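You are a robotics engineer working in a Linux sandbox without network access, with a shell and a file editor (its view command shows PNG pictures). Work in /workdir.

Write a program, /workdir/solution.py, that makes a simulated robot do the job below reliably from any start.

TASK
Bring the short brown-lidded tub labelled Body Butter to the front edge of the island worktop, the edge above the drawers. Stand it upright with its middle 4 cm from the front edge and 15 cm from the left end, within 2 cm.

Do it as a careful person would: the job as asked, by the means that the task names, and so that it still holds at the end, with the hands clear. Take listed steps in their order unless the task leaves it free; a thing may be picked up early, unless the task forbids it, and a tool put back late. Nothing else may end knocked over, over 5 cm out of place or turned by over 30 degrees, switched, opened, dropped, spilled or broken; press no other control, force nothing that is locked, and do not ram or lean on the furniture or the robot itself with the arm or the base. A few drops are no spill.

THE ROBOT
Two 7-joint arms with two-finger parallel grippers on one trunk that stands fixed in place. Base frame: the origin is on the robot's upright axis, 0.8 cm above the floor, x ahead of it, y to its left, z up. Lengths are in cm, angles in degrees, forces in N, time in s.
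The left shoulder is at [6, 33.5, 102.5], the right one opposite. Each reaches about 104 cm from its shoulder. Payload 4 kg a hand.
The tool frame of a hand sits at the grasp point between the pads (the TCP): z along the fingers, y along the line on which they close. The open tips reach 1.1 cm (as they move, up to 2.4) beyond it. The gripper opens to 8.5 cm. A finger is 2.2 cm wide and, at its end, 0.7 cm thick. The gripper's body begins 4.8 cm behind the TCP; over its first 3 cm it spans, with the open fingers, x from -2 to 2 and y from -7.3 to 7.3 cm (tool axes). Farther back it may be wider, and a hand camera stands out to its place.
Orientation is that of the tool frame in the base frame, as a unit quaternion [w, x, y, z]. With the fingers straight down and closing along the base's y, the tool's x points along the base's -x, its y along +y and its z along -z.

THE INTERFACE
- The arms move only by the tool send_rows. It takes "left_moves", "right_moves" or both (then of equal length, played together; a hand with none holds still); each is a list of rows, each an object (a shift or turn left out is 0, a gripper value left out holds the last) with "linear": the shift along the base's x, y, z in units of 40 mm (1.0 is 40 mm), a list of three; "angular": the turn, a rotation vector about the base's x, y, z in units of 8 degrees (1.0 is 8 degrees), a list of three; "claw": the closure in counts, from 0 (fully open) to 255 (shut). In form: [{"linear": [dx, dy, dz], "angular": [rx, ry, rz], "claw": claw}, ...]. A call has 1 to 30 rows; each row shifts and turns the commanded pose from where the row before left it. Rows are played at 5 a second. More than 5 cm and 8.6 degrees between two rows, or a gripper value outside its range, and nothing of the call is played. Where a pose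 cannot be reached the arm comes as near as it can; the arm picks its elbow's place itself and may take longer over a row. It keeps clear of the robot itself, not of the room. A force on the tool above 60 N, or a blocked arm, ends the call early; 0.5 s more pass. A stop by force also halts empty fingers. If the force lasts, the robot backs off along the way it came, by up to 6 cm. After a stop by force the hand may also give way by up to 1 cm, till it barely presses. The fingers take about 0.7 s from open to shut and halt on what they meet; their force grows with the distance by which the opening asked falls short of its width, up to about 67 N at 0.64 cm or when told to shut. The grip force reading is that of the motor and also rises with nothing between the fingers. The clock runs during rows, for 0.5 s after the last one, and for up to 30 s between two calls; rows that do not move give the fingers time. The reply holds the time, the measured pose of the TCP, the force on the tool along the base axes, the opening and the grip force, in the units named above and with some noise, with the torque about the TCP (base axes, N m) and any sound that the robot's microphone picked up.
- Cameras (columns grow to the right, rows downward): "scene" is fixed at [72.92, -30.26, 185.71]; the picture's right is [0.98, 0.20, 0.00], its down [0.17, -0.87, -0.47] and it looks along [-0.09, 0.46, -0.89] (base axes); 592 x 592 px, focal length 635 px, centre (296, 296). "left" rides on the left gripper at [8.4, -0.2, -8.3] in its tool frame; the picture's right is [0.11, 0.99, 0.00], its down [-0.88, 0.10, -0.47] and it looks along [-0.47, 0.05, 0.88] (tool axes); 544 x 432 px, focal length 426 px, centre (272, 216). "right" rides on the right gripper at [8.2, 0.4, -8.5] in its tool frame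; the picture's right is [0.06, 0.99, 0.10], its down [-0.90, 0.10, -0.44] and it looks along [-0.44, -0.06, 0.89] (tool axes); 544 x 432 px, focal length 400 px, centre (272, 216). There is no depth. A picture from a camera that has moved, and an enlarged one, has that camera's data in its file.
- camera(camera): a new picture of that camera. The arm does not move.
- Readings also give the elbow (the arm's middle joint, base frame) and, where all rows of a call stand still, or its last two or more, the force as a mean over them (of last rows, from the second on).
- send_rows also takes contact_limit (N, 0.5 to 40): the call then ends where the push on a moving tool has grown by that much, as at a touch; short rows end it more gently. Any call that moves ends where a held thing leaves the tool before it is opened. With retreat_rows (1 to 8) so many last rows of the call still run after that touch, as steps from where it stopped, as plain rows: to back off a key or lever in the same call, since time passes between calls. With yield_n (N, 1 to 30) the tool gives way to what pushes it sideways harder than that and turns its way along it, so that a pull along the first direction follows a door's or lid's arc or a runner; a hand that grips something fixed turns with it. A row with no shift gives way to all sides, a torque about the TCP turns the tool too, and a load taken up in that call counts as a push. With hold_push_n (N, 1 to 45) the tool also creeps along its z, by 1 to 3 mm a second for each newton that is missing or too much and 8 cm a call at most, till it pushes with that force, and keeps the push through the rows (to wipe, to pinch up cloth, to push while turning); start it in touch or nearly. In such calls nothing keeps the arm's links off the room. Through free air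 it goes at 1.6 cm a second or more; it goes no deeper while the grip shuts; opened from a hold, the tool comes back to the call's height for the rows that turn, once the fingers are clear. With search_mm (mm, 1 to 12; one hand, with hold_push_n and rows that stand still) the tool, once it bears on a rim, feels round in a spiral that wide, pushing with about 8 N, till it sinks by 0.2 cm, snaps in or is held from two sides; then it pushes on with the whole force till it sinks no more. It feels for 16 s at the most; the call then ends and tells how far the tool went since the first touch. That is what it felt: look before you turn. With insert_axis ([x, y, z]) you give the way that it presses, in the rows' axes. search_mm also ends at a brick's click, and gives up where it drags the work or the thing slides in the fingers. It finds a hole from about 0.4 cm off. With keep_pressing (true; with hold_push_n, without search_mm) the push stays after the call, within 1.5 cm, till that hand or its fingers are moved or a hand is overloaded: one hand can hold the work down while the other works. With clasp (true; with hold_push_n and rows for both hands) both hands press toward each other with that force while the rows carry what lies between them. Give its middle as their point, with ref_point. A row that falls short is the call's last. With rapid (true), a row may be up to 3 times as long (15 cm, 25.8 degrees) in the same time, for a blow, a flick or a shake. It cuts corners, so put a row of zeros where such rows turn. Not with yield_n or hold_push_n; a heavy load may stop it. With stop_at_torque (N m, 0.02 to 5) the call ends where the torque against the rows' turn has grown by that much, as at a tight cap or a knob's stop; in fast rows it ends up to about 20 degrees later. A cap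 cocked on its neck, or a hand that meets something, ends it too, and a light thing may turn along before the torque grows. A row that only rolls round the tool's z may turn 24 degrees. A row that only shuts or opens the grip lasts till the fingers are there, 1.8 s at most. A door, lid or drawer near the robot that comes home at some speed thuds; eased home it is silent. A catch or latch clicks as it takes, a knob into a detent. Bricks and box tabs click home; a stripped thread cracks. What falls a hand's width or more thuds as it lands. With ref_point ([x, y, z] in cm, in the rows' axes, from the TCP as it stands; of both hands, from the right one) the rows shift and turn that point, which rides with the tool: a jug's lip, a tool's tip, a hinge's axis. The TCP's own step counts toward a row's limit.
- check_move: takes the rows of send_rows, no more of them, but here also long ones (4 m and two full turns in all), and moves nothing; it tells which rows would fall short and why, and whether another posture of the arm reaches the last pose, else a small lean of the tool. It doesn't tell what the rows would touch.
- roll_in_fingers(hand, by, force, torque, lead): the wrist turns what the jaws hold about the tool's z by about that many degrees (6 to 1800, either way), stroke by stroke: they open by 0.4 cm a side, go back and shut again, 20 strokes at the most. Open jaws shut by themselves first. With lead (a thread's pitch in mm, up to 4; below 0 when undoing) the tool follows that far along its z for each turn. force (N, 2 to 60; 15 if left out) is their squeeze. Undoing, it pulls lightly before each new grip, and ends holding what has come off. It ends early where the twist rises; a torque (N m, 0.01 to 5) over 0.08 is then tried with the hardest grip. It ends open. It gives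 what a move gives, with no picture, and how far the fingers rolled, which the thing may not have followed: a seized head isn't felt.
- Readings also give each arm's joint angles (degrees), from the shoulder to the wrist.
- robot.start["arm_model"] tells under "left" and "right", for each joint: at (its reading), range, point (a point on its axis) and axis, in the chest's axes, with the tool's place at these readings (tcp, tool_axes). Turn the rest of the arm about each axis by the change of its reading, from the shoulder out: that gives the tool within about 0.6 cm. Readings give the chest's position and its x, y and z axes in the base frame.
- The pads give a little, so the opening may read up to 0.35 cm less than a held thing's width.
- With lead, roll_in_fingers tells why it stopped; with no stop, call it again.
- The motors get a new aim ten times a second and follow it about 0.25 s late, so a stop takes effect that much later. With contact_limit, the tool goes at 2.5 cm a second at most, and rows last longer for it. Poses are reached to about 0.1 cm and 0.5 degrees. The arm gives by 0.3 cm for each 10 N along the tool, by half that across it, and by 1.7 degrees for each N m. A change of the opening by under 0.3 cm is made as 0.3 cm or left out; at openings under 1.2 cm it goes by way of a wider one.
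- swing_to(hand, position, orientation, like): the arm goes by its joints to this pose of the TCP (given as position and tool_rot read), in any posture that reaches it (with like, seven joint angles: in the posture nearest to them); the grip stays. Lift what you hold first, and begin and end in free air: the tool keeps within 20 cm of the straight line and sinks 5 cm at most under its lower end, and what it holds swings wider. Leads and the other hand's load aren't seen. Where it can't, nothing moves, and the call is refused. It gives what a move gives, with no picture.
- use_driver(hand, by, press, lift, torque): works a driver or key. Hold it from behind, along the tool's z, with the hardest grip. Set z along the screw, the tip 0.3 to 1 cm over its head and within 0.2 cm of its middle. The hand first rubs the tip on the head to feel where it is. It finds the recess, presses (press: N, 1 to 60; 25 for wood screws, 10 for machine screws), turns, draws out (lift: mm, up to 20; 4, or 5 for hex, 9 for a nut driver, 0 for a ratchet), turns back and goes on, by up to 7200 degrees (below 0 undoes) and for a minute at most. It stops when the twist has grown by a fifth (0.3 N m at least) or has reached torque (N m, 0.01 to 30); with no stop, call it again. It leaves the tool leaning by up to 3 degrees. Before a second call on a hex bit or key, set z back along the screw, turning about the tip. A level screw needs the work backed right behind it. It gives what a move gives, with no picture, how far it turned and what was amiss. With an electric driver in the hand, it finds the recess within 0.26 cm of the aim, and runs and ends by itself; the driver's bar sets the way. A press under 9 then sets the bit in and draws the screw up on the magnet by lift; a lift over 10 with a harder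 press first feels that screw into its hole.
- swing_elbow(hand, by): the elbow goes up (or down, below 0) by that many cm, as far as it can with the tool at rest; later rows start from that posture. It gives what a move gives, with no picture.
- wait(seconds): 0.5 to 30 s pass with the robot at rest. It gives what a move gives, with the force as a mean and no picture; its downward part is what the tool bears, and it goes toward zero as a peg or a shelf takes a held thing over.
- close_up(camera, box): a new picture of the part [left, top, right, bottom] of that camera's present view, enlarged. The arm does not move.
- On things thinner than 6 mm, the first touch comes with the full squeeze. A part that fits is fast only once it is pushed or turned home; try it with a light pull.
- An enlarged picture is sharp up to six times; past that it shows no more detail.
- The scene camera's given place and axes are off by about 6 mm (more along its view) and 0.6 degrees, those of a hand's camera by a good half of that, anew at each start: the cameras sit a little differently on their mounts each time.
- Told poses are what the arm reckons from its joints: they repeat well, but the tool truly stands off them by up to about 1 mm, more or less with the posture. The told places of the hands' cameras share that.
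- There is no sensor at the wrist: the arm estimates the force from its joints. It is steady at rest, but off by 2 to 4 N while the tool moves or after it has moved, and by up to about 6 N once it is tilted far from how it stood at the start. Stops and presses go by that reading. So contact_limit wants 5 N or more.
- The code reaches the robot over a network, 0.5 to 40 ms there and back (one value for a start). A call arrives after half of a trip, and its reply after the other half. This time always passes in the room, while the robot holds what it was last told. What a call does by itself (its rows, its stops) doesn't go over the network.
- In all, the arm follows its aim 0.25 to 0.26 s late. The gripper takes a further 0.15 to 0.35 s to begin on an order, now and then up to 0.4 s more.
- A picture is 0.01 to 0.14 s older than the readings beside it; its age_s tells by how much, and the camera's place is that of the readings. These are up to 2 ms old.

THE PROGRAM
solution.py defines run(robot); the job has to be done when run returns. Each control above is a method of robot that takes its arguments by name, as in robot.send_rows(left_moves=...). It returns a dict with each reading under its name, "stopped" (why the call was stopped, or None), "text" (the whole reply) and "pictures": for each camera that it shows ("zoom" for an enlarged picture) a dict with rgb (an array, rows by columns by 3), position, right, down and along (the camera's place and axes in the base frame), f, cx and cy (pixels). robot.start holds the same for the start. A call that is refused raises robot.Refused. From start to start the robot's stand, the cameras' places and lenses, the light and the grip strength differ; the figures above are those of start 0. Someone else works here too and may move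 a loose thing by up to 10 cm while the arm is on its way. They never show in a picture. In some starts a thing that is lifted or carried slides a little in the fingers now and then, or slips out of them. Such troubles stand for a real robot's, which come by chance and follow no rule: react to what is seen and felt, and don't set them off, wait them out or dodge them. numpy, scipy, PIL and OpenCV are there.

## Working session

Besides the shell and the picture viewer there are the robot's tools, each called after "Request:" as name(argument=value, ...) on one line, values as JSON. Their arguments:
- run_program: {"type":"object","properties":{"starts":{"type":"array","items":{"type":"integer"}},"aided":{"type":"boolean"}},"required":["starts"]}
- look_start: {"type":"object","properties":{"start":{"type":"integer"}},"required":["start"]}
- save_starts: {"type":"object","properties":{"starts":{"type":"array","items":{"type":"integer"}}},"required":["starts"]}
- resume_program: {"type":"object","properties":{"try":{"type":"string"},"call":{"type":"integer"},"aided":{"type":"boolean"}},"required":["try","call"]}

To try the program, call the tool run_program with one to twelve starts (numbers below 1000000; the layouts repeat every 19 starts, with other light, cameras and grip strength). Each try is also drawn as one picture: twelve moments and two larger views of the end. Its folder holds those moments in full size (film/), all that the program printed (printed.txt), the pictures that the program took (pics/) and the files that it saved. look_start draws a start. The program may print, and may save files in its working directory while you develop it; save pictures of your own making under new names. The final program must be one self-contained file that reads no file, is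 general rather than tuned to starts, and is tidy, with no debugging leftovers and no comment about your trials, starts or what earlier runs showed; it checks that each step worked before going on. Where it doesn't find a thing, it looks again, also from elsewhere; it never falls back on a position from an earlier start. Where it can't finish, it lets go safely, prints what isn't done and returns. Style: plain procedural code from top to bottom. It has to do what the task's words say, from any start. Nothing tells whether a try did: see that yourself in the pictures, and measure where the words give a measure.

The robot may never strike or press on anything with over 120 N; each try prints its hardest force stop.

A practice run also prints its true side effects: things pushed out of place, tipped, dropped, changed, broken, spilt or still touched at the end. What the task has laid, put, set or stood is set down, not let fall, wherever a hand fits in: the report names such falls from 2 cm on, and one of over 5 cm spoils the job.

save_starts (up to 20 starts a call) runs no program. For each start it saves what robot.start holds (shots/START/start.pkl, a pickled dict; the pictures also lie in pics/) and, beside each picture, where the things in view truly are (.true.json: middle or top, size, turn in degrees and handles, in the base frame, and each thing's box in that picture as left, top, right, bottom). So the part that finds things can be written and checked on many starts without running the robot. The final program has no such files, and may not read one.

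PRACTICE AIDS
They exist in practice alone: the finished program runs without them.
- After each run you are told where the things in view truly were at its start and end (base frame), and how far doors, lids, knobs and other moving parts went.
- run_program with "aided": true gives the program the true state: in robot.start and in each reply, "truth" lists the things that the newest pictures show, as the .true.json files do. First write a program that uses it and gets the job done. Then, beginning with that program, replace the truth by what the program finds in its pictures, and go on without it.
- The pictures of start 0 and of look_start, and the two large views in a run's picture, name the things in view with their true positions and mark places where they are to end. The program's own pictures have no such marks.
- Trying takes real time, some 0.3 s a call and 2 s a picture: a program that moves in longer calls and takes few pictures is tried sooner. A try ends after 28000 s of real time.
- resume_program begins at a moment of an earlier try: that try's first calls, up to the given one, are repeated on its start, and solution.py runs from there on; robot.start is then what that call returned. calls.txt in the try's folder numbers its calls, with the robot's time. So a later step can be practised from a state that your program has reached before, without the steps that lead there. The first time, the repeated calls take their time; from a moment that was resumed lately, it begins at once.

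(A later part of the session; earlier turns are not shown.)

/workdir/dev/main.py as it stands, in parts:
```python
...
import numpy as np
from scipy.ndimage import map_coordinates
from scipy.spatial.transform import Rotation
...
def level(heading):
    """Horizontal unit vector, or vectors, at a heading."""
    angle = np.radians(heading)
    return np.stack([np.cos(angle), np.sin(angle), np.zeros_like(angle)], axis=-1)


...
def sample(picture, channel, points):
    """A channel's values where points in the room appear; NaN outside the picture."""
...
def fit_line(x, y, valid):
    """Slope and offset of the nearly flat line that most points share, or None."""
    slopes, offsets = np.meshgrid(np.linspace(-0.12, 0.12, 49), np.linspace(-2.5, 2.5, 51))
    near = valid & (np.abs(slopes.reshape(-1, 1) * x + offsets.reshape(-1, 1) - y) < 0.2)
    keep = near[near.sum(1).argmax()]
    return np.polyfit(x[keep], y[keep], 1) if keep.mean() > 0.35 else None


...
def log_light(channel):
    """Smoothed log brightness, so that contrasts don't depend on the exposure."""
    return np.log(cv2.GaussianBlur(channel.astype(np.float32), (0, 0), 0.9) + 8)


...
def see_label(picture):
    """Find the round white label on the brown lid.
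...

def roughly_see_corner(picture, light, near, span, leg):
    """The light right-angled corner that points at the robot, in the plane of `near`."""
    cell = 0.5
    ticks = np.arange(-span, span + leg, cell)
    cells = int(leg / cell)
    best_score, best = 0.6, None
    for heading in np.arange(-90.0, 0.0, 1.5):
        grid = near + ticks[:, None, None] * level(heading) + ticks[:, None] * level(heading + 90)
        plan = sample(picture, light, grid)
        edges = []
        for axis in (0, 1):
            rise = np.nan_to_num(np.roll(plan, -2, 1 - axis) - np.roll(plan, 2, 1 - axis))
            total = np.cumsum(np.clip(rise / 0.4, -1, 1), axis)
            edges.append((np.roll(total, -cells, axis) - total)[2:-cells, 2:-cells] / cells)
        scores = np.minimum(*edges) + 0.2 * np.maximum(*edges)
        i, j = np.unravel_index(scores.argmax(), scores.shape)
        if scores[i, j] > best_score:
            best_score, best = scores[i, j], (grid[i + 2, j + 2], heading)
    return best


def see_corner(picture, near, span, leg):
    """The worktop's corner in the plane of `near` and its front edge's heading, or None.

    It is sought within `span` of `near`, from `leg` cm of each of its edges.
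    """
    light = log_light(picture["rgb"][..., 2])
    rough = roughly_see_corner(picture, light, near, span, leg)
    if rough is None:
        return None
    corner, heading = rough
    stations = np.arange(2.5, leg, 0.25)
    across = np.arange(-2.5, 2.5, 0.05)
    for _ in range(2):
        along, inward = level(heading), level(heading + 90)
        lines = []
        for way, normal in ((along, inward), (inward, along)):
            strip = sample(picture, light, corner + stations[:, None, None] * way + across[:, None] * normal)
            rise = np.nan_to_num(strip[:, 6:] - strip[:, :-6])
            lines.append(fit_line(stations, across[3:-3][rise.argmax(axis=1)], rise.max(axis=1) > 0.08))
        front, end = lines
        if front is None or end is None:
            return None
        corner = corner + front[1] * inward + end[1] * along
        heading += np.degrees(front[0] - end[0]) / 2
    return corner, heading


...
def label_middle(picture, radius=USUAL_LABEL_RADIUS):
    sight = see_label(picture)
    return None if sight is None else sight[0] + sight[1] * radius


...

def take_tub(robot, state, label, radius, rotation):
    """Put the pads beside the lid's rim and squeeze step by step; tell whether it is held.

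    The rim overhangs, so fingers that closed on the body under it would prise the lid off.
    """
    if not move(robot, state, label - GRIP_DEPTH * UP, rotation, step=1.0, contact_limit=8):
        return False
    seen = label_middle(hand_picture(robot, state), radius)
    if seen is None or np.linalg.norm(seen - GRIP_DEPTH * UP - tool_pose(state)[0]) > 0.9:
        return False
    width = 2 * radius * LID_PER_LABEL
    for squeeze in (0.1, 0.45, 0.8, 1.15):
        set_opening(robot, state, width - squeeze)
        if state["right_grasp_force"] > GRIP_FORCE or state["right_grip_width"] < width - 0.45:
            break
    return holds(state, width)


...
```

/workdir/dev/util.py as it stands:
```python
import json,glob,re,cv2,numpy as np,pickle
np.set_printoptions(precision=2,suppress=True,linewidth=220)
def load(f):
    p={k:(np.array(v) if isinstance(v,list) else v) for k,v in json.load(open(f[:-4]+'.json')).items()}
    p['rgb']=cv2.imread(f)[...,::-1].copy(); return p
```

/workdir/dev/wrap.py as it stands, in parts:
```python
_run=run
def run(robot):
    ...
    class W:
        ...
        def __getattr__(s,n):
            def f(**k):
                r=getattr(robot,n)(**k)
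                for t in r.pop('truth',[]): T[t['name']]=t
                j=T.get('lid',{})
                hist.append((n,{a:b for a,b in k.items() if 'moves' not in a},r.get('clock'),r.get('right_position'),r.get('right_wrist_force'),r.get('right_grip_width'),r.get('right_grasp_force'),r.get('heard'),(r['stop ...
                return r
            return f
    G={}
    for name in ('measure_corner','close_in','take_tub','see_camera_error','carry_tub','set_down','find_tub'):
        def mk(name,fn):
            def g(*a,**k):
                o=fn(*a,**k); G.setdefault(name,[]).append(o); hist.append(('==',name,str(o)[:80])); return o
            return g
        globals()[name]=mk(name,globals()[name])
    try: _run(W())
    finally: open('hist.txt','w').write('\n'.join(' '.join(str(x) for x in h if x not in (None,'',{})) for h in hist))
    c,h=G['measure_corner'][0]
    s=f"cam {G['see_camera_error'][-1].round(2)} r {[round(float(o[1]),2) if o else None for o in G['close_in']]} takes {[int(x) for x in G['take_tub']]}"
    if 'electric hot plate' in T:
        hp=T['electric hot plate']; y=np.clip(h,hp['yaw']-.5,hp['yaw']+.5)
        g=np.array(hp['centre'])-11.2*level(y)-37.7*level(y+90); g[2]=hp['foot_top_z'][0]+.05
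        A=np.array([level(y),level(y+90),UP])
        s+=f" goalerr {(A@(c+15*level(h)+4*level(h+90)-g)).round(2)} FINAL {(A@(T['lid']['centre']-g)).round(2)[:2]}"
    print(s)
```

View /tmp/a.png

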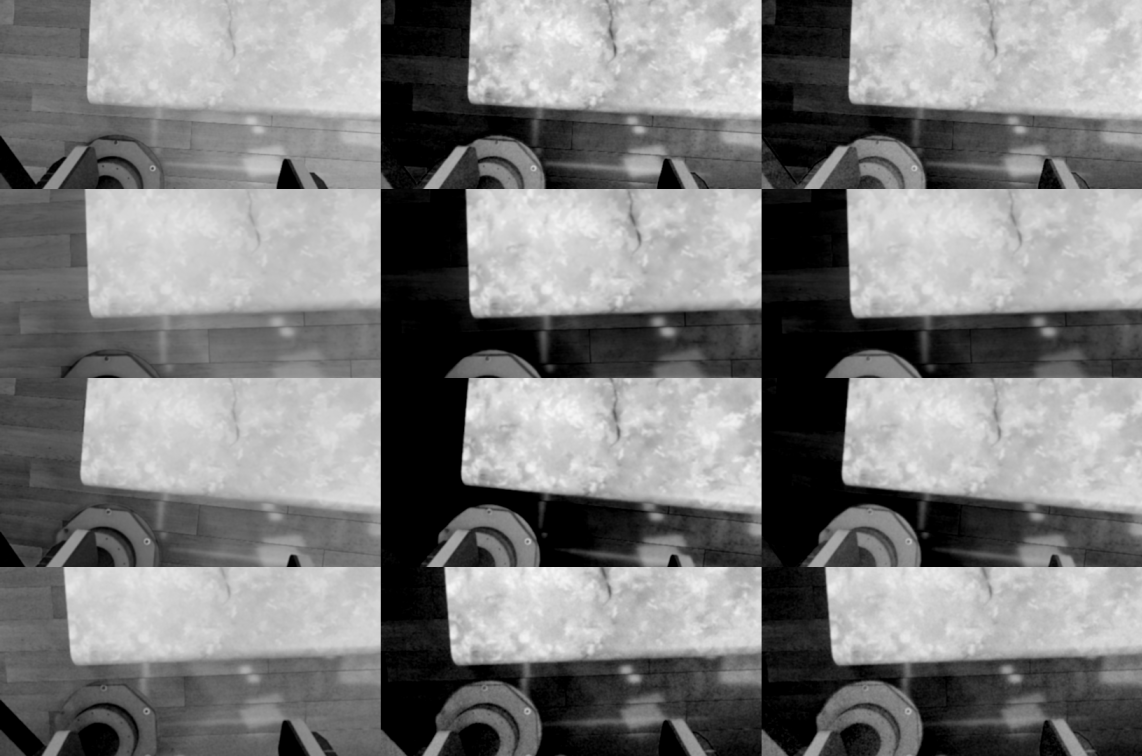

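```bash
cd /workdir; python3 - <<'E'
s=open('dev/main.py').read()
s=s.replace('''    light = log_light(picture["rgb"][..., 2])
    rough = roughly_see_corner(picture, light, near, span, leg)''','''    paleness = log_light(picture["rgb"]) @ [-2.5, 2.0, 1.5]     # high on stone, low on wood
    rough = roughly_see_corner(picture, paleness, near, span, leg)''')
s=s.replace('def roughly_see_corner(picture, light,','def roughly_see_corner(picture, paleness,').replace('plan = sample(picture, light, grid)','plan = sample(picture, paleness, grid)').replace('The light right-angled','The pale right-angled')
s=s.replace('np.clip(rise / 0.4, -1, 1)','np.tanh(rise / 0.6)').replace('best_score, best = 0.6, None','best_score, best = 0.55, None')
s=s.replace('''            strip = sample(picture, light, corner + stations[:, None, None] * way + across[:, None] * normal)
            rise = np.nan_to_num(strip[:, 6:] - strip[:, :-6])
            lines.append(fit_line(stations, across[3:-3][rise.argmax(axis=1)], rise.max(axis=1) > 0.08))''','''            strip = sample(picture, paleness, corner + stations[:, None, None] * way + across[:, None] * normal)
            rise = np.nan_to_num(gaussian_filter1d(strip, 4, axis=1, order=1, mode="nearest"))
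            lines.append(fit_line(stations, across[rise.argmax(axis=1)], rise.max(axis=1) > 0.015))''')
s=s.replace('import map_coordinates','import gaussian_filter1d, map_coordinates')
open('dev/main.py','w').write(s)
E
cat > dev/t5.py <<'E'
from util import *
import main as m,sys
for d in sorted(glob.glob(sys.argv[1]+'/pics/')):
    c,h=m.see_corner(load(d+'000_scene.png'),np.array([55,0,90.]),45,25)
    o=[m.see_corner(load(f),c,10,16) for f in sorted(glob.glob(d+'*right.png'))[2:8 if 'start6' in d else 4]]
    print(d,c[:2],round(h,1),*[np.r_[x[0][:2],x[1]] if x else None for x in o])
E
python3 dev/t5.py 'runs/005*'; cat dev/main.py dev/wrap.py > solution.py
```

```text
runs/005_start0/pics/ [47.39 10.96] -41.2 [ 46.08  11.43 -41.26] [ 46.15  11.43 -41.22]
runs/005_start1/pics/ [47.64 15.65] -38.5 [ 49.07  15.41 -38.44] [ 48.8   15.54 -38.18]
runs/005_start2/pics/ [38.65 12.94] -38.8 [ 39.74  12.66 -38.85] [ 39.35  12.9  -38.83]
runs/005_start4/pics/ [45.71 10.05] -38.4 [ 45.68  10.11 -38.53] [ 45.57  10.15 -38.63]
runs/005_start5/pics/ [41.16 10.75] -42.2 [ 40.03  11.55 -42.08] [ 40.06  11.4  -42.05]
runs/005_start6/pics/ [45.45 20.06] -38.3 [ 45.18  19.76 -38.24] [ 44.88  19.89 -38.43] [ 45.07  19.91 -38.16] [ 44.87  20.1  -38.4 ] [ 45.01  19.99 -38.18] [ 44.81  20.19 -38.38]
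```

Request:
run_program(starts=[6,7,8,9,10,11,13,14,15,16,17,18], aided=true)

```text
start 6: the program ran to its end; ended at 46 s after 38 calls; force stops 0; side effects: none; picture: runs/006_start6/film.png
truly, at the start (base frame, cm): 
truly, at the end (base frame, cm): body butter jar middle [59.7, 13.8, 92.9], turned -40.0 degrees; lid middle [59.7, 13.8, 95.3], turned -40.0 degrees
truly, parts that move: hot plate dial turns from 0 (shut) to 165 (open) degrees: 0 at the start, 0 to 0 on the way, 0 at the end
Goal: [59.7 13.7 90.3]
Done: the tub stands 0.1 cm from its goal.
cam [0.03 0.18 0.54] r [2.22, 2.22] takes [1] goalerr [-0.   -0.04 -0.17] FINAL [-0.07 -0.02]

start 7: the program ran to its end; ended at 44 s after 39 calls; force stops 0; side effects: none; picture: runs/006_start7/film.png
truly, at the start (base frame, cm): 
truly, at the end (base frame, cm): body butter jar middle [55.2, 2.4, 93.8], turned -32.0 degrees; lid middle [55.2, 2.4, 96.2], turned -32.0 degrees
truly, parts that move: hot plate dial turns from 0 (shut) to 165 (open) degrees: 0 at the start, 0 to 0 on the way, 0 at the end; scale power button slides from 0 (shut) to 2 (open) mm: -0 at the start, -0 to -0 on the way, -0 at the end; scale tare button slides from 0 (shut) to 2 (open) mm: -0 at the start, -0 to -0 on the way, -0 at the end
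Goal: [55.3  2.4 91.3]
Done: the tub stands 0.1 cm from its goal.
cam [ 0.18 -0.3  -0.36] r [2.23, 2.23] takes [1] goalerr [ 0.07  0.04 -0.17] FINAL [ 0.01 -0.01]

start 8: the program ran to its end; ended at 44 s after 39 calls; force stops 0; side effects: none; picture: runs/006_start8/film.png
truly, at the start (base frame, cm): body butter jar middle [86.9, 3.1, 92.7], turned -46.0 degrees
truly, at the end (base frame, cm): body butter jar middle [54.4, 8.6, 92.7], turned -46.0 degrees; lid middle [54.4, 8.6, 95.1], turned -46.0 degrees
truly, parts that move: hot plate dial turns from 0 (shut) to 165 (open) degrees: 0 at the start, 0 to 0 on the way, 0 at the end; scale power button slides from 0 (shut) to 2 (open) mm: -0 at the start, -0 to -0 on the way, -0 at the end
Goal: [54.6  8.6 90. ]
Done: the tub stands 0.1 cm from its goal.
cam [-0.09 -0.48  0.24] r [2.29, 2.25] takes [1] goalerr [ 0.11  0.09 -0.35] FINAL [-0.07 -0.07]

start 9: the program ran to its end; ended at 48 s after 39 calls; force stops 0; side effects: none; picture: runs/006_start9/film.png
truly, at the start (base frame, cm): body butter jar middle [86.6, 3.3, 92.6], turned -53.0 degrees
truly, at the end (base frame, cm): body butter jar middle [53.0, 7.5, 92.6], turned -54.0 degrees; lid middle [53.0, 7.5, 94.9], turned -54.0 degrees
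truly, parts that move: hot plate dial turns from 0 (shut) to 165 (open) degrees: 0 at the start, 0 to 0 on the way, 0 at the end; scale power button slides from 0 (shut) to 2 (open) mm: -0 at the start, -0 to -0 on the way, -0 at the end; scale tare button slides from 0 (shut) to 2 (open) mm: -0 at the start, -0 to -0 on the way, -0 at the end
Goal: [53.1  7.5 89.9]
Done: the tub stands 0.1 cm from its goal.
cam [ 0.06 -0.57 -0.15] r [2.23, 2.23] takes [1] goalerr [-0.36  0.14 -0.21] FINAL [-0.45  0.07]

start 10: the program ran to its end; ended at 48 s after 39 calls; force stops 0; side effects: none; picture: runs/006_start10/film.png
truly, at the start (base frame, cm): body butter jar middle [87.7, -1.1, 93.1], turned -53.0 degrees
truly, at the end (base frame, cm): body butter jar middle [57.3, 6.2, 93.1], turned -53.0 degrees; lid middle [57.3, 6.2, 95.5], turned -53.0 degrees
truly, parts that move: hot plate dial turns from 0 (shut) to 165 (open) degrees: 0 at the start, 0 to 0 on the way, 0 at the end
Goal: [57.3  6.3 90.7]
Done: the tub stands 0.1 cm from its goal.
cam [ 0.12 -0.33  0.21] r [2.25, 2.26] takes [1] goalerr [ 0.06  0.12 -0.05] FINAL [0.1  0.07]

start 11: the program ran to its end; ended at 47 s after 39 calls; force stops 0; side effects: none; picture: runs/006_start11/film.png
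truly, at the start (base frame, cm): body butter jar middle [90.9, -6.2, 92.8], turned -50.0 degrees
truly, at the end (base frame, cm): body butter jar middle [58.1, 0.6, 92.8], turned -50.0 degrees; lid middle [58.1, 0.6, 95.1], turned -50.0 degrees
truly, parts that move: hot plate dial turns from 0 (shut) to 165 (open) degrees: 0 at the start, 0 to 0 on the way, 0 at the end; scale power button slides from 0 (shut) to 2 (open) mm: -0 at the start, -0 to -0 on the way, -0 at the end
Goal: [58.2  0.6 90.5]
Done: the tub stands 0.1 cm from its goal.
cam [-0.18 -0.39 -0.12] r [2.25, 2.23] takes [1] goalerr [-0.26  0.33  0.14] FINAL [-0.3   0.25]

start 13: the program ran to its end; ended at 46 s after 39 calls; force stops 0; side effects: none; picture: runs/006_start13/film.png
truly, at the start (base frame, cm): body butter jar middle [94.7, -4.4, 94.4], turned -29.0 degrees
truly, at the end (base frame, cm): body butter jar middle [64.0, 1.9, 94.4], turned -30.0 degrees; lid middle [64.0, 1.9, 96.8], turned -30.0 degrees
truly, parts that move: hot plate dial turns from 0 (shut) to 165 (open) degrees: 0 at the start, 0 to 0 on the way, 0 at the end
Goal: [63.9  1.9 91.6]
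Done: the tub stands 0.1 cm from its goal.
cam [ 0.48 -0.36 -0.87] r [2.25, 2.26] takes [1] goalerr [ 0.01 -0.02 -0.44] FINAL [ 0.07 -0.02]

start 14: the program ran to its end; ended at 45 s after 39 calls; force stops 0; side effects: none; picture: runs/006_start14/film.png
truly, at the start (base frame, cm): body butter jar middle [90.5, 7.7, 93.1], turned -22.0 degrees
truly, at the end (base frame, cm): body butter jar middle [58.8, 11.6, 93.1], turned -22.0 degrees; lid middle [58.8, 11.6, 95.5], turned -22.0 degrees
truly, parts that move: hot plate dial turns from 0 (shut) to 165 (open) degrees: 0 at the start, 0 to 0 on the way, 0 at the end
Goal: [58.9 11.6 90.6]
Done: the tub stands 0.1 cm from its goal.
cam [ 0.33 -0.09 -0.09] r [2.24, 2.24] takes [1] goalerr [ 0.22 -0.14 -0.15] FINAL [ 0.15 -0.16]

start 15: the program ran to its end; ended at 47 s after 39 calls; force stops 0; side effects: none; picture: runs/006_start15/film.png
truly, at the start (base frame, cm): 
truly, at the end (base frame, cm): body butter jar middle [59.3, 9.0, 93.5], turned -57.0 degrees; lid middle [59.3, 9.0, 95.9], turned -57.0 degrees
truly, parts that move: hot plate dial turns from 0 (shut) to 165 (open) degrees: 0 at the start, 0 to 0 on the way, 0 at the end
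Goal: [59.3  9.  90.9]
Done: the tub stands 0.1 cm from its goal.
cam [ 0.36 -0.27 -0.15] r [2.25, 2.25] takes [1] goalerr [ 0.27  0.17 -0.26] FINAL [0.24 0.14]

start 16: the program ran to its end; ended at 48 s after 39 calls; force stops 0; side effects: none; picture: runs/006_start16/film.png
truly, at the start (base frame, cm): 
truly, at the end (base frame, cm): body butter jar middle [64.0, -0.3, 94.0], turned -61.0 degrees; lid middle [64.0, -0.3, 96.4], turned -61.0 degrees
truly, parts that move: hot plate dial turns from 0 (shut) to 165 (open) degrees: 0 at the start, 0 to 0 on the way, 0 at the end
Goal: [63.8 -0.3 91.6]
Done: the tub stands 0.3 cm from its goal.
cam [0.09 0.09 0.3 ] r [2.2, 2.27] takes [1] goalerr [ 0.12  0.11 -0.08] FINAL [0.28 0.22]

start 17: the program ran to its end; ended at 46 s after 38 calls; force stops 0; side effects: none; picture: runs/006_start17/film.png
truly, at the start (base frame, cm): body butter jar middle [90.6, 8.2, 93.9], turned -34.0 degrees
truly, at the end (base frame, cm): body butter jar middle [57.9, 12.7, 93.9], turned -33.0 degrees; lid middle [57.9, 12.7, 96.3], turned -33.0 degrees
truly, parts that move: hot plate dial turns from 0 (shut) to 165 (open) degrees: 0 at the start, 0 to 0 on the way, 0 at the end
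Goal: [57.9 12.7 91.1]
Done: the tub stands 0.0 cm from its goal.
cam [0.03 0.   0.09] r [2.23, 2.24] takes [1] goalerr [ 0.06  0.13 -0.47] FINAL [0.02 0.14]

start 18: the program ran to its end; ended at 50 s after 39 calls; force stops 0; side effects: none; picture: runs/006_start18/film.png
truly, at the start (base frame, cm): body butter jar middle [88.6, 7.7, 93.5], turned -34.0 degrees
truly, at the end (base frame, cm): body butter jar middle [56.1, 10.9, 93.5], turned -35.0 degrees; lid middle [56.1, 10.9, 95.9], turned -35.0 degrees
truly, parts that move: hot plate dial turns from 0 (shut) to 165 (open) degrees: 0 at the start, 0 to 0 on the way, 0 at the end
Goal: [56.1 10.8 91. ]
Done: the tub stands 0.0 cm from its goal.
cam [-0.06  0.06 -0.36] r [2.23, 2.22] takes [1] goalerr [ 0.28  0.13 -0.08] FINAL [0.23 0.19]
```

```bash
cd /workdir; python3 - <<'E'
s=open('dev/wrap.py').read()
s=s.replace("for t in r.pop('truth',[]): T[t['name']]=t","""for t in r.pop('truth',[]):
                    o=T.get(t['name']); T[t['name']]=t
                    if o and 'centre' in o and np.linalg.norm(np.subtract(o['centre'],t['centre']))>.8 and ('take_tub' not in G or t['name'] not in('lid','body butter jar')): ev.append((t['name'],len(hist),o['centre'],t['centre']))
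                if r.get('heard'): ev.append(r['heard'])""")
s=s.replace("T={};","T={t['name']:t for t in robot.start.get('truth',[])};")
s=s.replace('''s=f"cam {G['see_camera_error'][-1].round(2)} r {[round(float(o[1]),2) if o else None for o in G['close_in']]} takes''','''s=f"{ev or ''} takes''')
s=s.replace(" goalerr {(A@(c+15*level(h)+4*level(h+90)-g)).round(2)}","")
s=s.replace("    try: _run(W())","    import builtins; globals()['print']=lambda *a: None if str(a[0]).startswith(('Goal','Done')) else builtins.print(*a)\n    try: _run(W())")
open('dev/wrap.py','w').write(s)
import glob,re
for f in sorted(glob.glob('runs/00[56]*/hist.txt')):
    t=open(f).read().split('take_tub')[0]
    c=list(dict.fromkeys(re.findall(r"\} (\[[^\]]*\]) \d+ taken",t)))
    if len(c)>1: print(f,c)
E
cat dev/main.py dev/wrap.py > solution.py
```

```text
(no output)
```

Request:
run_program(starts=[19,20,21,22,23,24,25,26,27,28,29,30], aided=true)

```text
start 19: the program ran to its end; ended at 51 s after 39 calls; force stops 0; side effects: none; picture: runs/007_start19/film.png
truly, at the start (base frame, cm): 
truly, at the end (base frame, cm): body butter jar middle [60.1, 4.6, 92.6], turned -51.0 degrees; lid middle [60.1, 4.6, 95.0], turned -51.0 degrees
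truly, parts that move: hot plate dial turns from 0 (shut) to 165 (open) degrees: 0 at the start, 0 to 0 on the way, 0 at the end
 takes [1] FINAL [-0.14  0.32]

start 20: the program ran to its end; ended at 46 s after 39 calls; force stops 0; side effects: none; picture: runs/007_start20/film.png
truly, at the start (base frame, cm): 
truly, at the end (base frame, cm): body butter jar middle [63.2, 9.4, 92.7], turned -39.0 degrees; lid middle [63.2, 9.4, 95.1], turned -39.0 degrees
truly, parts that move: hot plate dial turns from 0 (shut) to 165 (open) degrees: 0 at the start, 0 to 0 on the way, 0 at the end
 takes [1] FINAL [0.19 0.27]

start 21: the program ran to its end; ended at 46 s after 39 calls; force stops 0; side effects: none; picture: runs/007_start21/film.png
truly, at the start (base frame, cm): 
truly, at the end (base frame, cm): body butter jar middle [54.4, 6.5, 93.3], turned -40.0 degrees; lid middle [54.4, 6.5, 95.6], turned -40.0 degrees
truly, parts that move: hot plate dial turns from 0 (shut) to 165 (open) degrees: 0 at the start, 0 to 0 on the way, 0 at the end
 takes [1] FINAL [ 0.01 -0.07]

start 22: the program ran to its end; ended at 49 s after 40 calls; force stops 0; side effects: none; picture: runs/007_start22/film.png
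truly, at the start (base frame, cm): body butter jar middle [86.2, -9.4, 94.1], turned -40.0 degrees
truly, at the end (base frame, cm): body butter jar middle [55.3, -0.8, 94.1], turned -40.0 degrees; lid middle [55.3, -0.8, 96.5], turned -40.0 degrees
truly, parts that move: hot plate dial turns from 0 (shut) to 165 (open) degrees: 0 at the start, 0 to 0 on the way, 0 at the end
 takes [1] FINAL [-0.36  0.05]

start 23: the program ran to its end; ended at 50 s after 39 calls; force stops 0; side effects: none; picture: runs/007_start23/film.png
truly, at the start (base frame, cm): body butter jar middle [90.9, 1.6, 92.6], turned -50.0 degrees
truly, at the end (base frame, cm): body butter jar middle [59.6, 4.0, 92.6], turned -50.0 degrees; lid middle [59.6, 4.0, 95.0], turned -50.0 degrees
truly, parts that move: hot plate dial turns from 0 (shut) to 165 (open) degrees: 0 at the start, 0 to 0 on the way, 0 at the end
 takes [1] FINAL [ 0.13 -0.14]

start 24: the program ran to its end; ended at 47 s after 39 calls; force stops 0; side effects: none; picture: runs/007_start24/film.png
truly, at the start (base frame, cm): 
truly, at the end (base frame, cm): body butter jar middle [54.0, 4.9, 92.7], turned -43.0 degrees; lid middle [54.0, 4.9, 95.1], turned -43.0 degrees
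truly, parts that move: hot plate dial turns from 0 (shut) to 165 (open) degrees: 0 at the start, 0 to 0 on the way, 0 at the end; scale power button slides from 0 (shut) to 2 (open) mm: -0 at the start, -0 to -0 on the way, -0 at the end
 takes [1] FINAL [-0.23  0.41]

start 25: the program ran to its end; ended at 44 s after 38 calls; force stops 0; side effects: none; picture: runs/007_start25/film.png
truly, at the start (base frame, cm): 
truly, at the end (base frame, cm): body butter jar middle [59.8, 13.8, 92.9], turned -41.0 degrees; lid middle [59.8, 13.8, 95.3], turned -41.0 degrees
truly, parts that move: hot plate dial turns from 0 (shut) to 165 (open) degrees: 0 at the start, 0 to 0 on the way, 0 at the end
 takes [1] FINAL [0.01 0.05]

start 26: the program ran to its end; ended at 49 s after 40 calls; force stops 0; side effects: none; picture: runs/007_start26/film.png
truly, at the start (base frame, cm): 
truly, at the end (base frame, cm): body butter jar middle [55.3, 2.2, 93.8], turned -32.0 degrees; lid middle [55.3, 2.2, 96.2], turned -32.0 degrees
truly, parts that move: hot plate dial turns from 0 (shut) to 165 (open) degrees: 0 at the start, 0 to 0 on the way, 0 at the end
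 takes [1] FINAL [ 0.02 -0.02]

start 27: the program ran to its end; ended at 62 s after 53 calls; force stops 0; side effects: none; picture: runs/007_start27/film.png
truly, at the start (base frame, cm): body butter jar middle [86.9, 3.1, 92.7], turned -46.0 degrees
truly, at the end (base frame, cm): body butter jar middle [54.6, 8.5, 92.7], turned -46.0 degrees; lid middle [54.6, 8.5, 95.1], turned -46.0 degrees
truly, parts that move: hot plate dial turns from 0 (shut) to 165 (open) degrees: 0 at the start, 0 to 0 on the way, 0 at the end; scale power button slides from 0 (shut) to 2 (open) mm: -0 at the start, -0 to -0 on the way, -0 at the end; scale tare button slides from 0 (shut) to 2 (open) mm: -0 at the start, -0 to -0 on the way, -0 at the end
 takes [0, 1] FINAL [0.29 0.  ]

start 28: the program ran to its end; ended at 51 s after 39 calls; force stops 0; side effects: none; picture: runs/007_start28/film.png
truly, at the start (base frame, cm): body butter jar middle [86.6, 3.3, 92.6], turned -53.0 degrees
truly, at the end (base frame, cm): body butter jar middle [53.3, 7.5, 92.6], turned -54.0 degrees; lid middle [53.3, 7.5, 94.9], turned -54.0 degrees
truly, parts that move: hot plate dial turns from 0 (shut) to 165 (open) degrees: 0 at the start, 0 to 0 on the way, 0 at the end
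 takes [1] FINAL [0.08 0.18]

start 29: the program ran to its end; ended at 47 s after 39 calls; force stops 0; side effects: none; picture: runs/007_start29/film.png
truly, at the start (base frame, cm): body butter jar middle [87.7, -1.1, 93.1], turned -53.0 degrees
truly, at the end (base frame, cm): body butter jar middle [57.2, 6.4, 93.1], turned -53.0 degrees; lid middle [57.2, 6.4, 95.5], turned -53.0 degrees
truly, parts that move: hot plate dial turns from 0 (shut) to 165 (open) degrees: 0 at the start, 0 to 0 on the way, 0 at the end
 takes [1] FINAL [-0.36  0.21]

start 30: the program ran to its end; ended at 47 s after 38 calls; force stops 0; side effects: none; picture: runs/007_start30/film.png
truly, at the start (base frame, cm): 
truly, at the end (base frame, cm): body butter jar middle [58.1, 0.5, 92.8], turned -50.0 degrees; lid middle [58.1, 0.5, 95.1], turned -50.0 degrees
truly, parts that move: hot plate dial turns from 0 (shut) to 165 (open) degrees: 0 at the start, 0 to 0 on the way, 0 at the end; scale power button slides from 0 (shut) to 2 (open) mm: -0 at the start, -0 to -0 on the way, -0 at the end
 takes [1] FINAL [0.   0.11]
```

```bash
cd /workdir; cat > dev/h.sh <<'E'
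sed -n '/close_in/,$p' $1/hist.txt | grep -v -E "check_move|^camera" | sed 's/ \[[^]]*,[^]]*,[^]]*,[^]]*,[^]]*,[^]]*,[^]]*\]$//; s/send_rows/sr/; s/(right hand): //' | head -${2:-20}| cut -c1-210
E
sh dev/h.sh runs/007_start27 18; cd runs/007_start27/pics;  python3 -c "
import cv2,glob,numpy as np
f=sorted(glob.glob('*right.png'))[6:12]; print(f)
I=[cv2.imread(x) for x in f]
cv2.imwrite('/tmp/a.png',cv2.resize(np.vstack([np.hstack(I[:3]),np.hstack(I[3:])]),None,fx=.6,fy=.6,interpolation=cv2.INTER_AREA))"
```

```text
== close_in (array([87.42140436,  3.36283759, 94.53293637]), np.float64(2.3477017352743874),
sr {'contact_limit': 8} 21.8 [87.54, 3.28, 93.64] [-0.2, 0.8, 4.0] 8.51 0.0 [86.9, 3.1, 95.1] 0
sr 23.3 [87.54, 3.28, 93.62] [-1.7, 3.0, 3.2] 7.52 0.1 [86.9, 3.1, 95.1] 0
sr 24.7 [87.54, 3.28, 93.62] [-1.4, 2.9, 3.4] 7.23 0.2 [86.9, 3.0, 95.1] 0
sr 25.7 [87.53, 3.28, 93.64] [-1.9, 2.6, 3.5] 7.12 16.7 [87.0, 3.0, 95.1] 0
== take_tub False
sr 27.0 [87.53, 3.28, 93.63] [-1.6, 2.6, 3.4] 8.51 0.0 [87.0, 3.0, 95.1] 0
sr 28.5 [85.62, 2.5, 97.59] [0.3, 1.7, 2.4] 8.51 0.0 [87.0, 3.0, 95.1] 0
sr 30.3 [75.54, -1.91, 108.56] [0.9, 2.8, 3.2] 8.51 0.2 [87.0, 3.0, 95.1] 0
sr 31.2 [75.1, -2.3, 109.97] [-1.1, 3.2, 2.9] 8.51 0.2 [87.0, 3.0, 95.1] 0
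sr 32.8 [82.38, 1.06, 98.79] [-0.3, 1.5, 3.8] 8.51 0.1 [87.0, 3.0, 95.1] 0
== close_in (array([87.01871434,  3.09114865, 95.75501667]), np.float64(2.2105194127103767),
sr {'contact_limit': 8} 36.0 [87.07, 3.07, 94.9] [-1.3, 2.8, 4.9] 8.51 0.0 [87.0, 3.0, 95.1] 0
sr 37.5 [87.07, 3.07, 94.96] [0.6, 2.2, 4.3] 7.15 0.5 [87.0, 3.0, 95.1] 0
sr 38.6 [87.05, 3.07, 94.97] [-0.2, 2.2, 4.2] 7.15 24.1 [87.0, 3.0, 95.1] 0
sr 39.9 [87.04, 3.06, 94.98] [0.3, 2.6, 5.9] 7.15 43.5 [87.0, 3.0, 95.1] 0
== take_tub True
sr 41.3 [87.05, 3.07, 97.43] [-2.0, 2.0, 1.6] 7.15 43.3 [87.0, 3.0, 97.5] 0
['017_right.png', '019_right.png', '028_right.png', '031_right.png', '033_right.png', '036_right.png']
```

View /tmp/a.png

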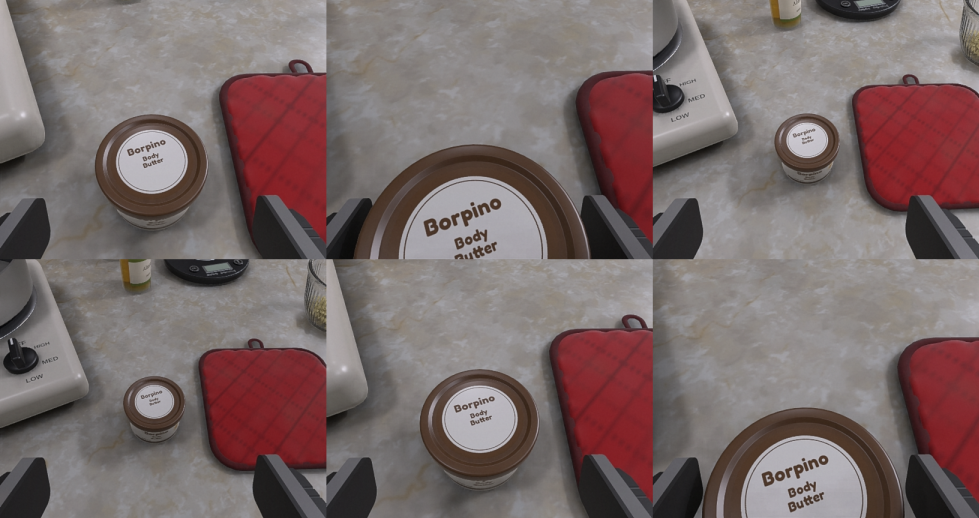

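```bash
cd /workdir; cat > dev/t6.py <<'E'
from util import *
import main as m,sys
for d,z in (('007_start27',95.35),('006_start8',95.35),('005_start2',95.9),('006_start16',96.65)):
  for f in sorted(glob.glob(f'runs/{d}/pics/*right.png'))[4:11 if '27' in d else 7]:
    p=load(f); C=[]
    o=m.ringed_disc
    def g(*a):
        r=o(*a)
        if r: C.append((r[0],r[2]*(p['position'][2]-z)))
        return r
    m.ringed_disc=g; s=m.see_label(p); m.ringed_disc=o
    if s: print(f[5:],p['age_s'],p['position'],s[0]+s[1]*2.21,' '.join(f'{a:.2f}:{b:.3f}' for a,b in C[:7]))
E
python3 dev/t6.py; grep -B6 -m1 close_in runs/007_start27/hist.txt | cut -c1-200
```

```text
007_start27/pics/014_right.png 0.079 [ 71.98  -4.73 120.82] [86.25  2.82 96.63] 0.75:2.362 0.78:2.325 0.80:2.321 0.90:2.327 0.84:2.290
007_start27/pics/017_right.png 0.094 [ 79.82  -0.19 110.05] [86.56  2.97 95.83] 0.77:2.296 0.99:2.290 0.99:2.290 1.00:2.285 1.00:2.294 0.92:2.281 0.99:2.286
007_start27/pics/019_right.png 0.064 [ 85.28   2.17 104.37] [86.57  3.   96.04] 1.00:2.388 1.00:2.381 1.00:2.377 1.00:2.387 1.00:2.386 1.00:2.395 1.00:2.391
007_start27/pics/028_right.png 0.084 [ 73.31  -3.07 119.3 ] [86.6   2.84 96.17] 0.94:2.295 0.81:2.300 0.81:2.303 0.94:2.292 0.95:2.289 0.95:2.288 0.82:2.287
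007_start27/pics/031_right.png 0.073 [ 72.84  -3.49 120.68] [86.52  2.87 96.13] 0.97:2.283 0.83:2.294 0.90:2.291 0.95:2.286 0.98:2.285 1.00:2.280 0.86:2.281
007_start27/pics/033_right.png 0.088 [ 80.18  -0.13 109.55] [86.58  2.89 96.17] 0.77:2.347 0.99:2.341 1.00:2.345 0.99:2.335 1.00:2.345 0.89:2.335 1.00:2.338
006_start8/pics/014_right.png 0.069 [ 72.59  -4.36 120.46] [86.8   2.49 96.09] 0.68:2.302 0.88:2.278 0.86:2.281 0.91:2.273 0.96:2.284 0.99:2.277 0.87:2.259
006_start8/pics/016_right.png 0.084 [ 80.02  -0.53 109.68] [86.92  2.61 95.59] 0.85:2.253 0.97:2.249 0.99:2.246 1.00:2.247 0.99:2.247 1.00:2.244 0.97:2.242
005_start2/pics/014_right.png 0.03 [ 72.94  -3.46 120.24] [87.2   3.05 96.62] 0.85:2.277 0.81:2.274 0.81:2.267 0.80:2.253 0.77:2.250
005_start2/pics/016_right.png 0.03 [ 81.33  -0.04 110.82] [87.48  3.1  96.35] 0.87:2.279 0.69:0.524 0.83:2.282 0.98:2.277 0.99:2.279 0.99:2.272 1.00:2.277
006_start16/pics/014_right.png 0.127 [ 79.74 -12.27 121.55] [94.05 -7.97 96.97] 0.94:2.248 0.90:2.246 0.94:2.238 0.98:2.238 0.99:2.238 0.99:2.239 0.86:2.233
006_start16/pics/016_right.png 0.126 [ 87.36  -9.48 111.71] [94.08 -7.89 97.06] 0.99:2.276 0.88:2.270 1.00:2.266 1.00:2.265 1.00:2.272 1.00:2.263 1.00:2.272
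== find_tub [86.21871167  1.53642747 95.95809061]
check_move [86.9, 3.1, 95.1] 0 every row is in reach
send_rows 15.4 [74.14, -3.59, 110.08] [-0.8, 1.7, 3.5] 8.51 0.1 [86.9, 3.1, 95.1] 0 [30.9, 28.1, 12.5, 84.1, -26.6, 15.0, 23.2]
camera {'camera': 'right'} [86.9, 3.1, 95.1] 0 taken
send_rows 17.2 [82.06, 0.96, 99.39] [-0.1, 2.8, 4.3] 8.51 0.1 [86.9, 3.1, 95.1] 0 [27.9, 45.7, 7.2, 72.6, -27.9, 7.5, 24.1]
camera {'camera': 'right'} [86.9, 3.1, 95.1] 0 taken
== close_in (array([87.42140436,  3.36283759, 94.53293637]), np.float64(2.3477017352743874),
```

```bash
cd /workdir; cat > dev/t7.py <<'E'
from util import *
import main as m
I=[]
for n in ('014','031','017','033'):
    p=load(f'runs/007_start27/pics/{n}_right.png'); c=m.label_middle(p)
    t=np.linspace(4,-4,300); P=c+t[:,None,None]*[1,0,0]+t[:,None]*[0,1,0]
    I.append(np.stack([m.sample(p,p['rgb'][...,k].astype('f'),P) for k in (2,1,0)],-1))
cv2.imwrite('/tmp/a.png',np.nan_to_num(np.hstack(I)).astype('u1'))
E
python3 dev/t7.py
```

```text
(no output)
```

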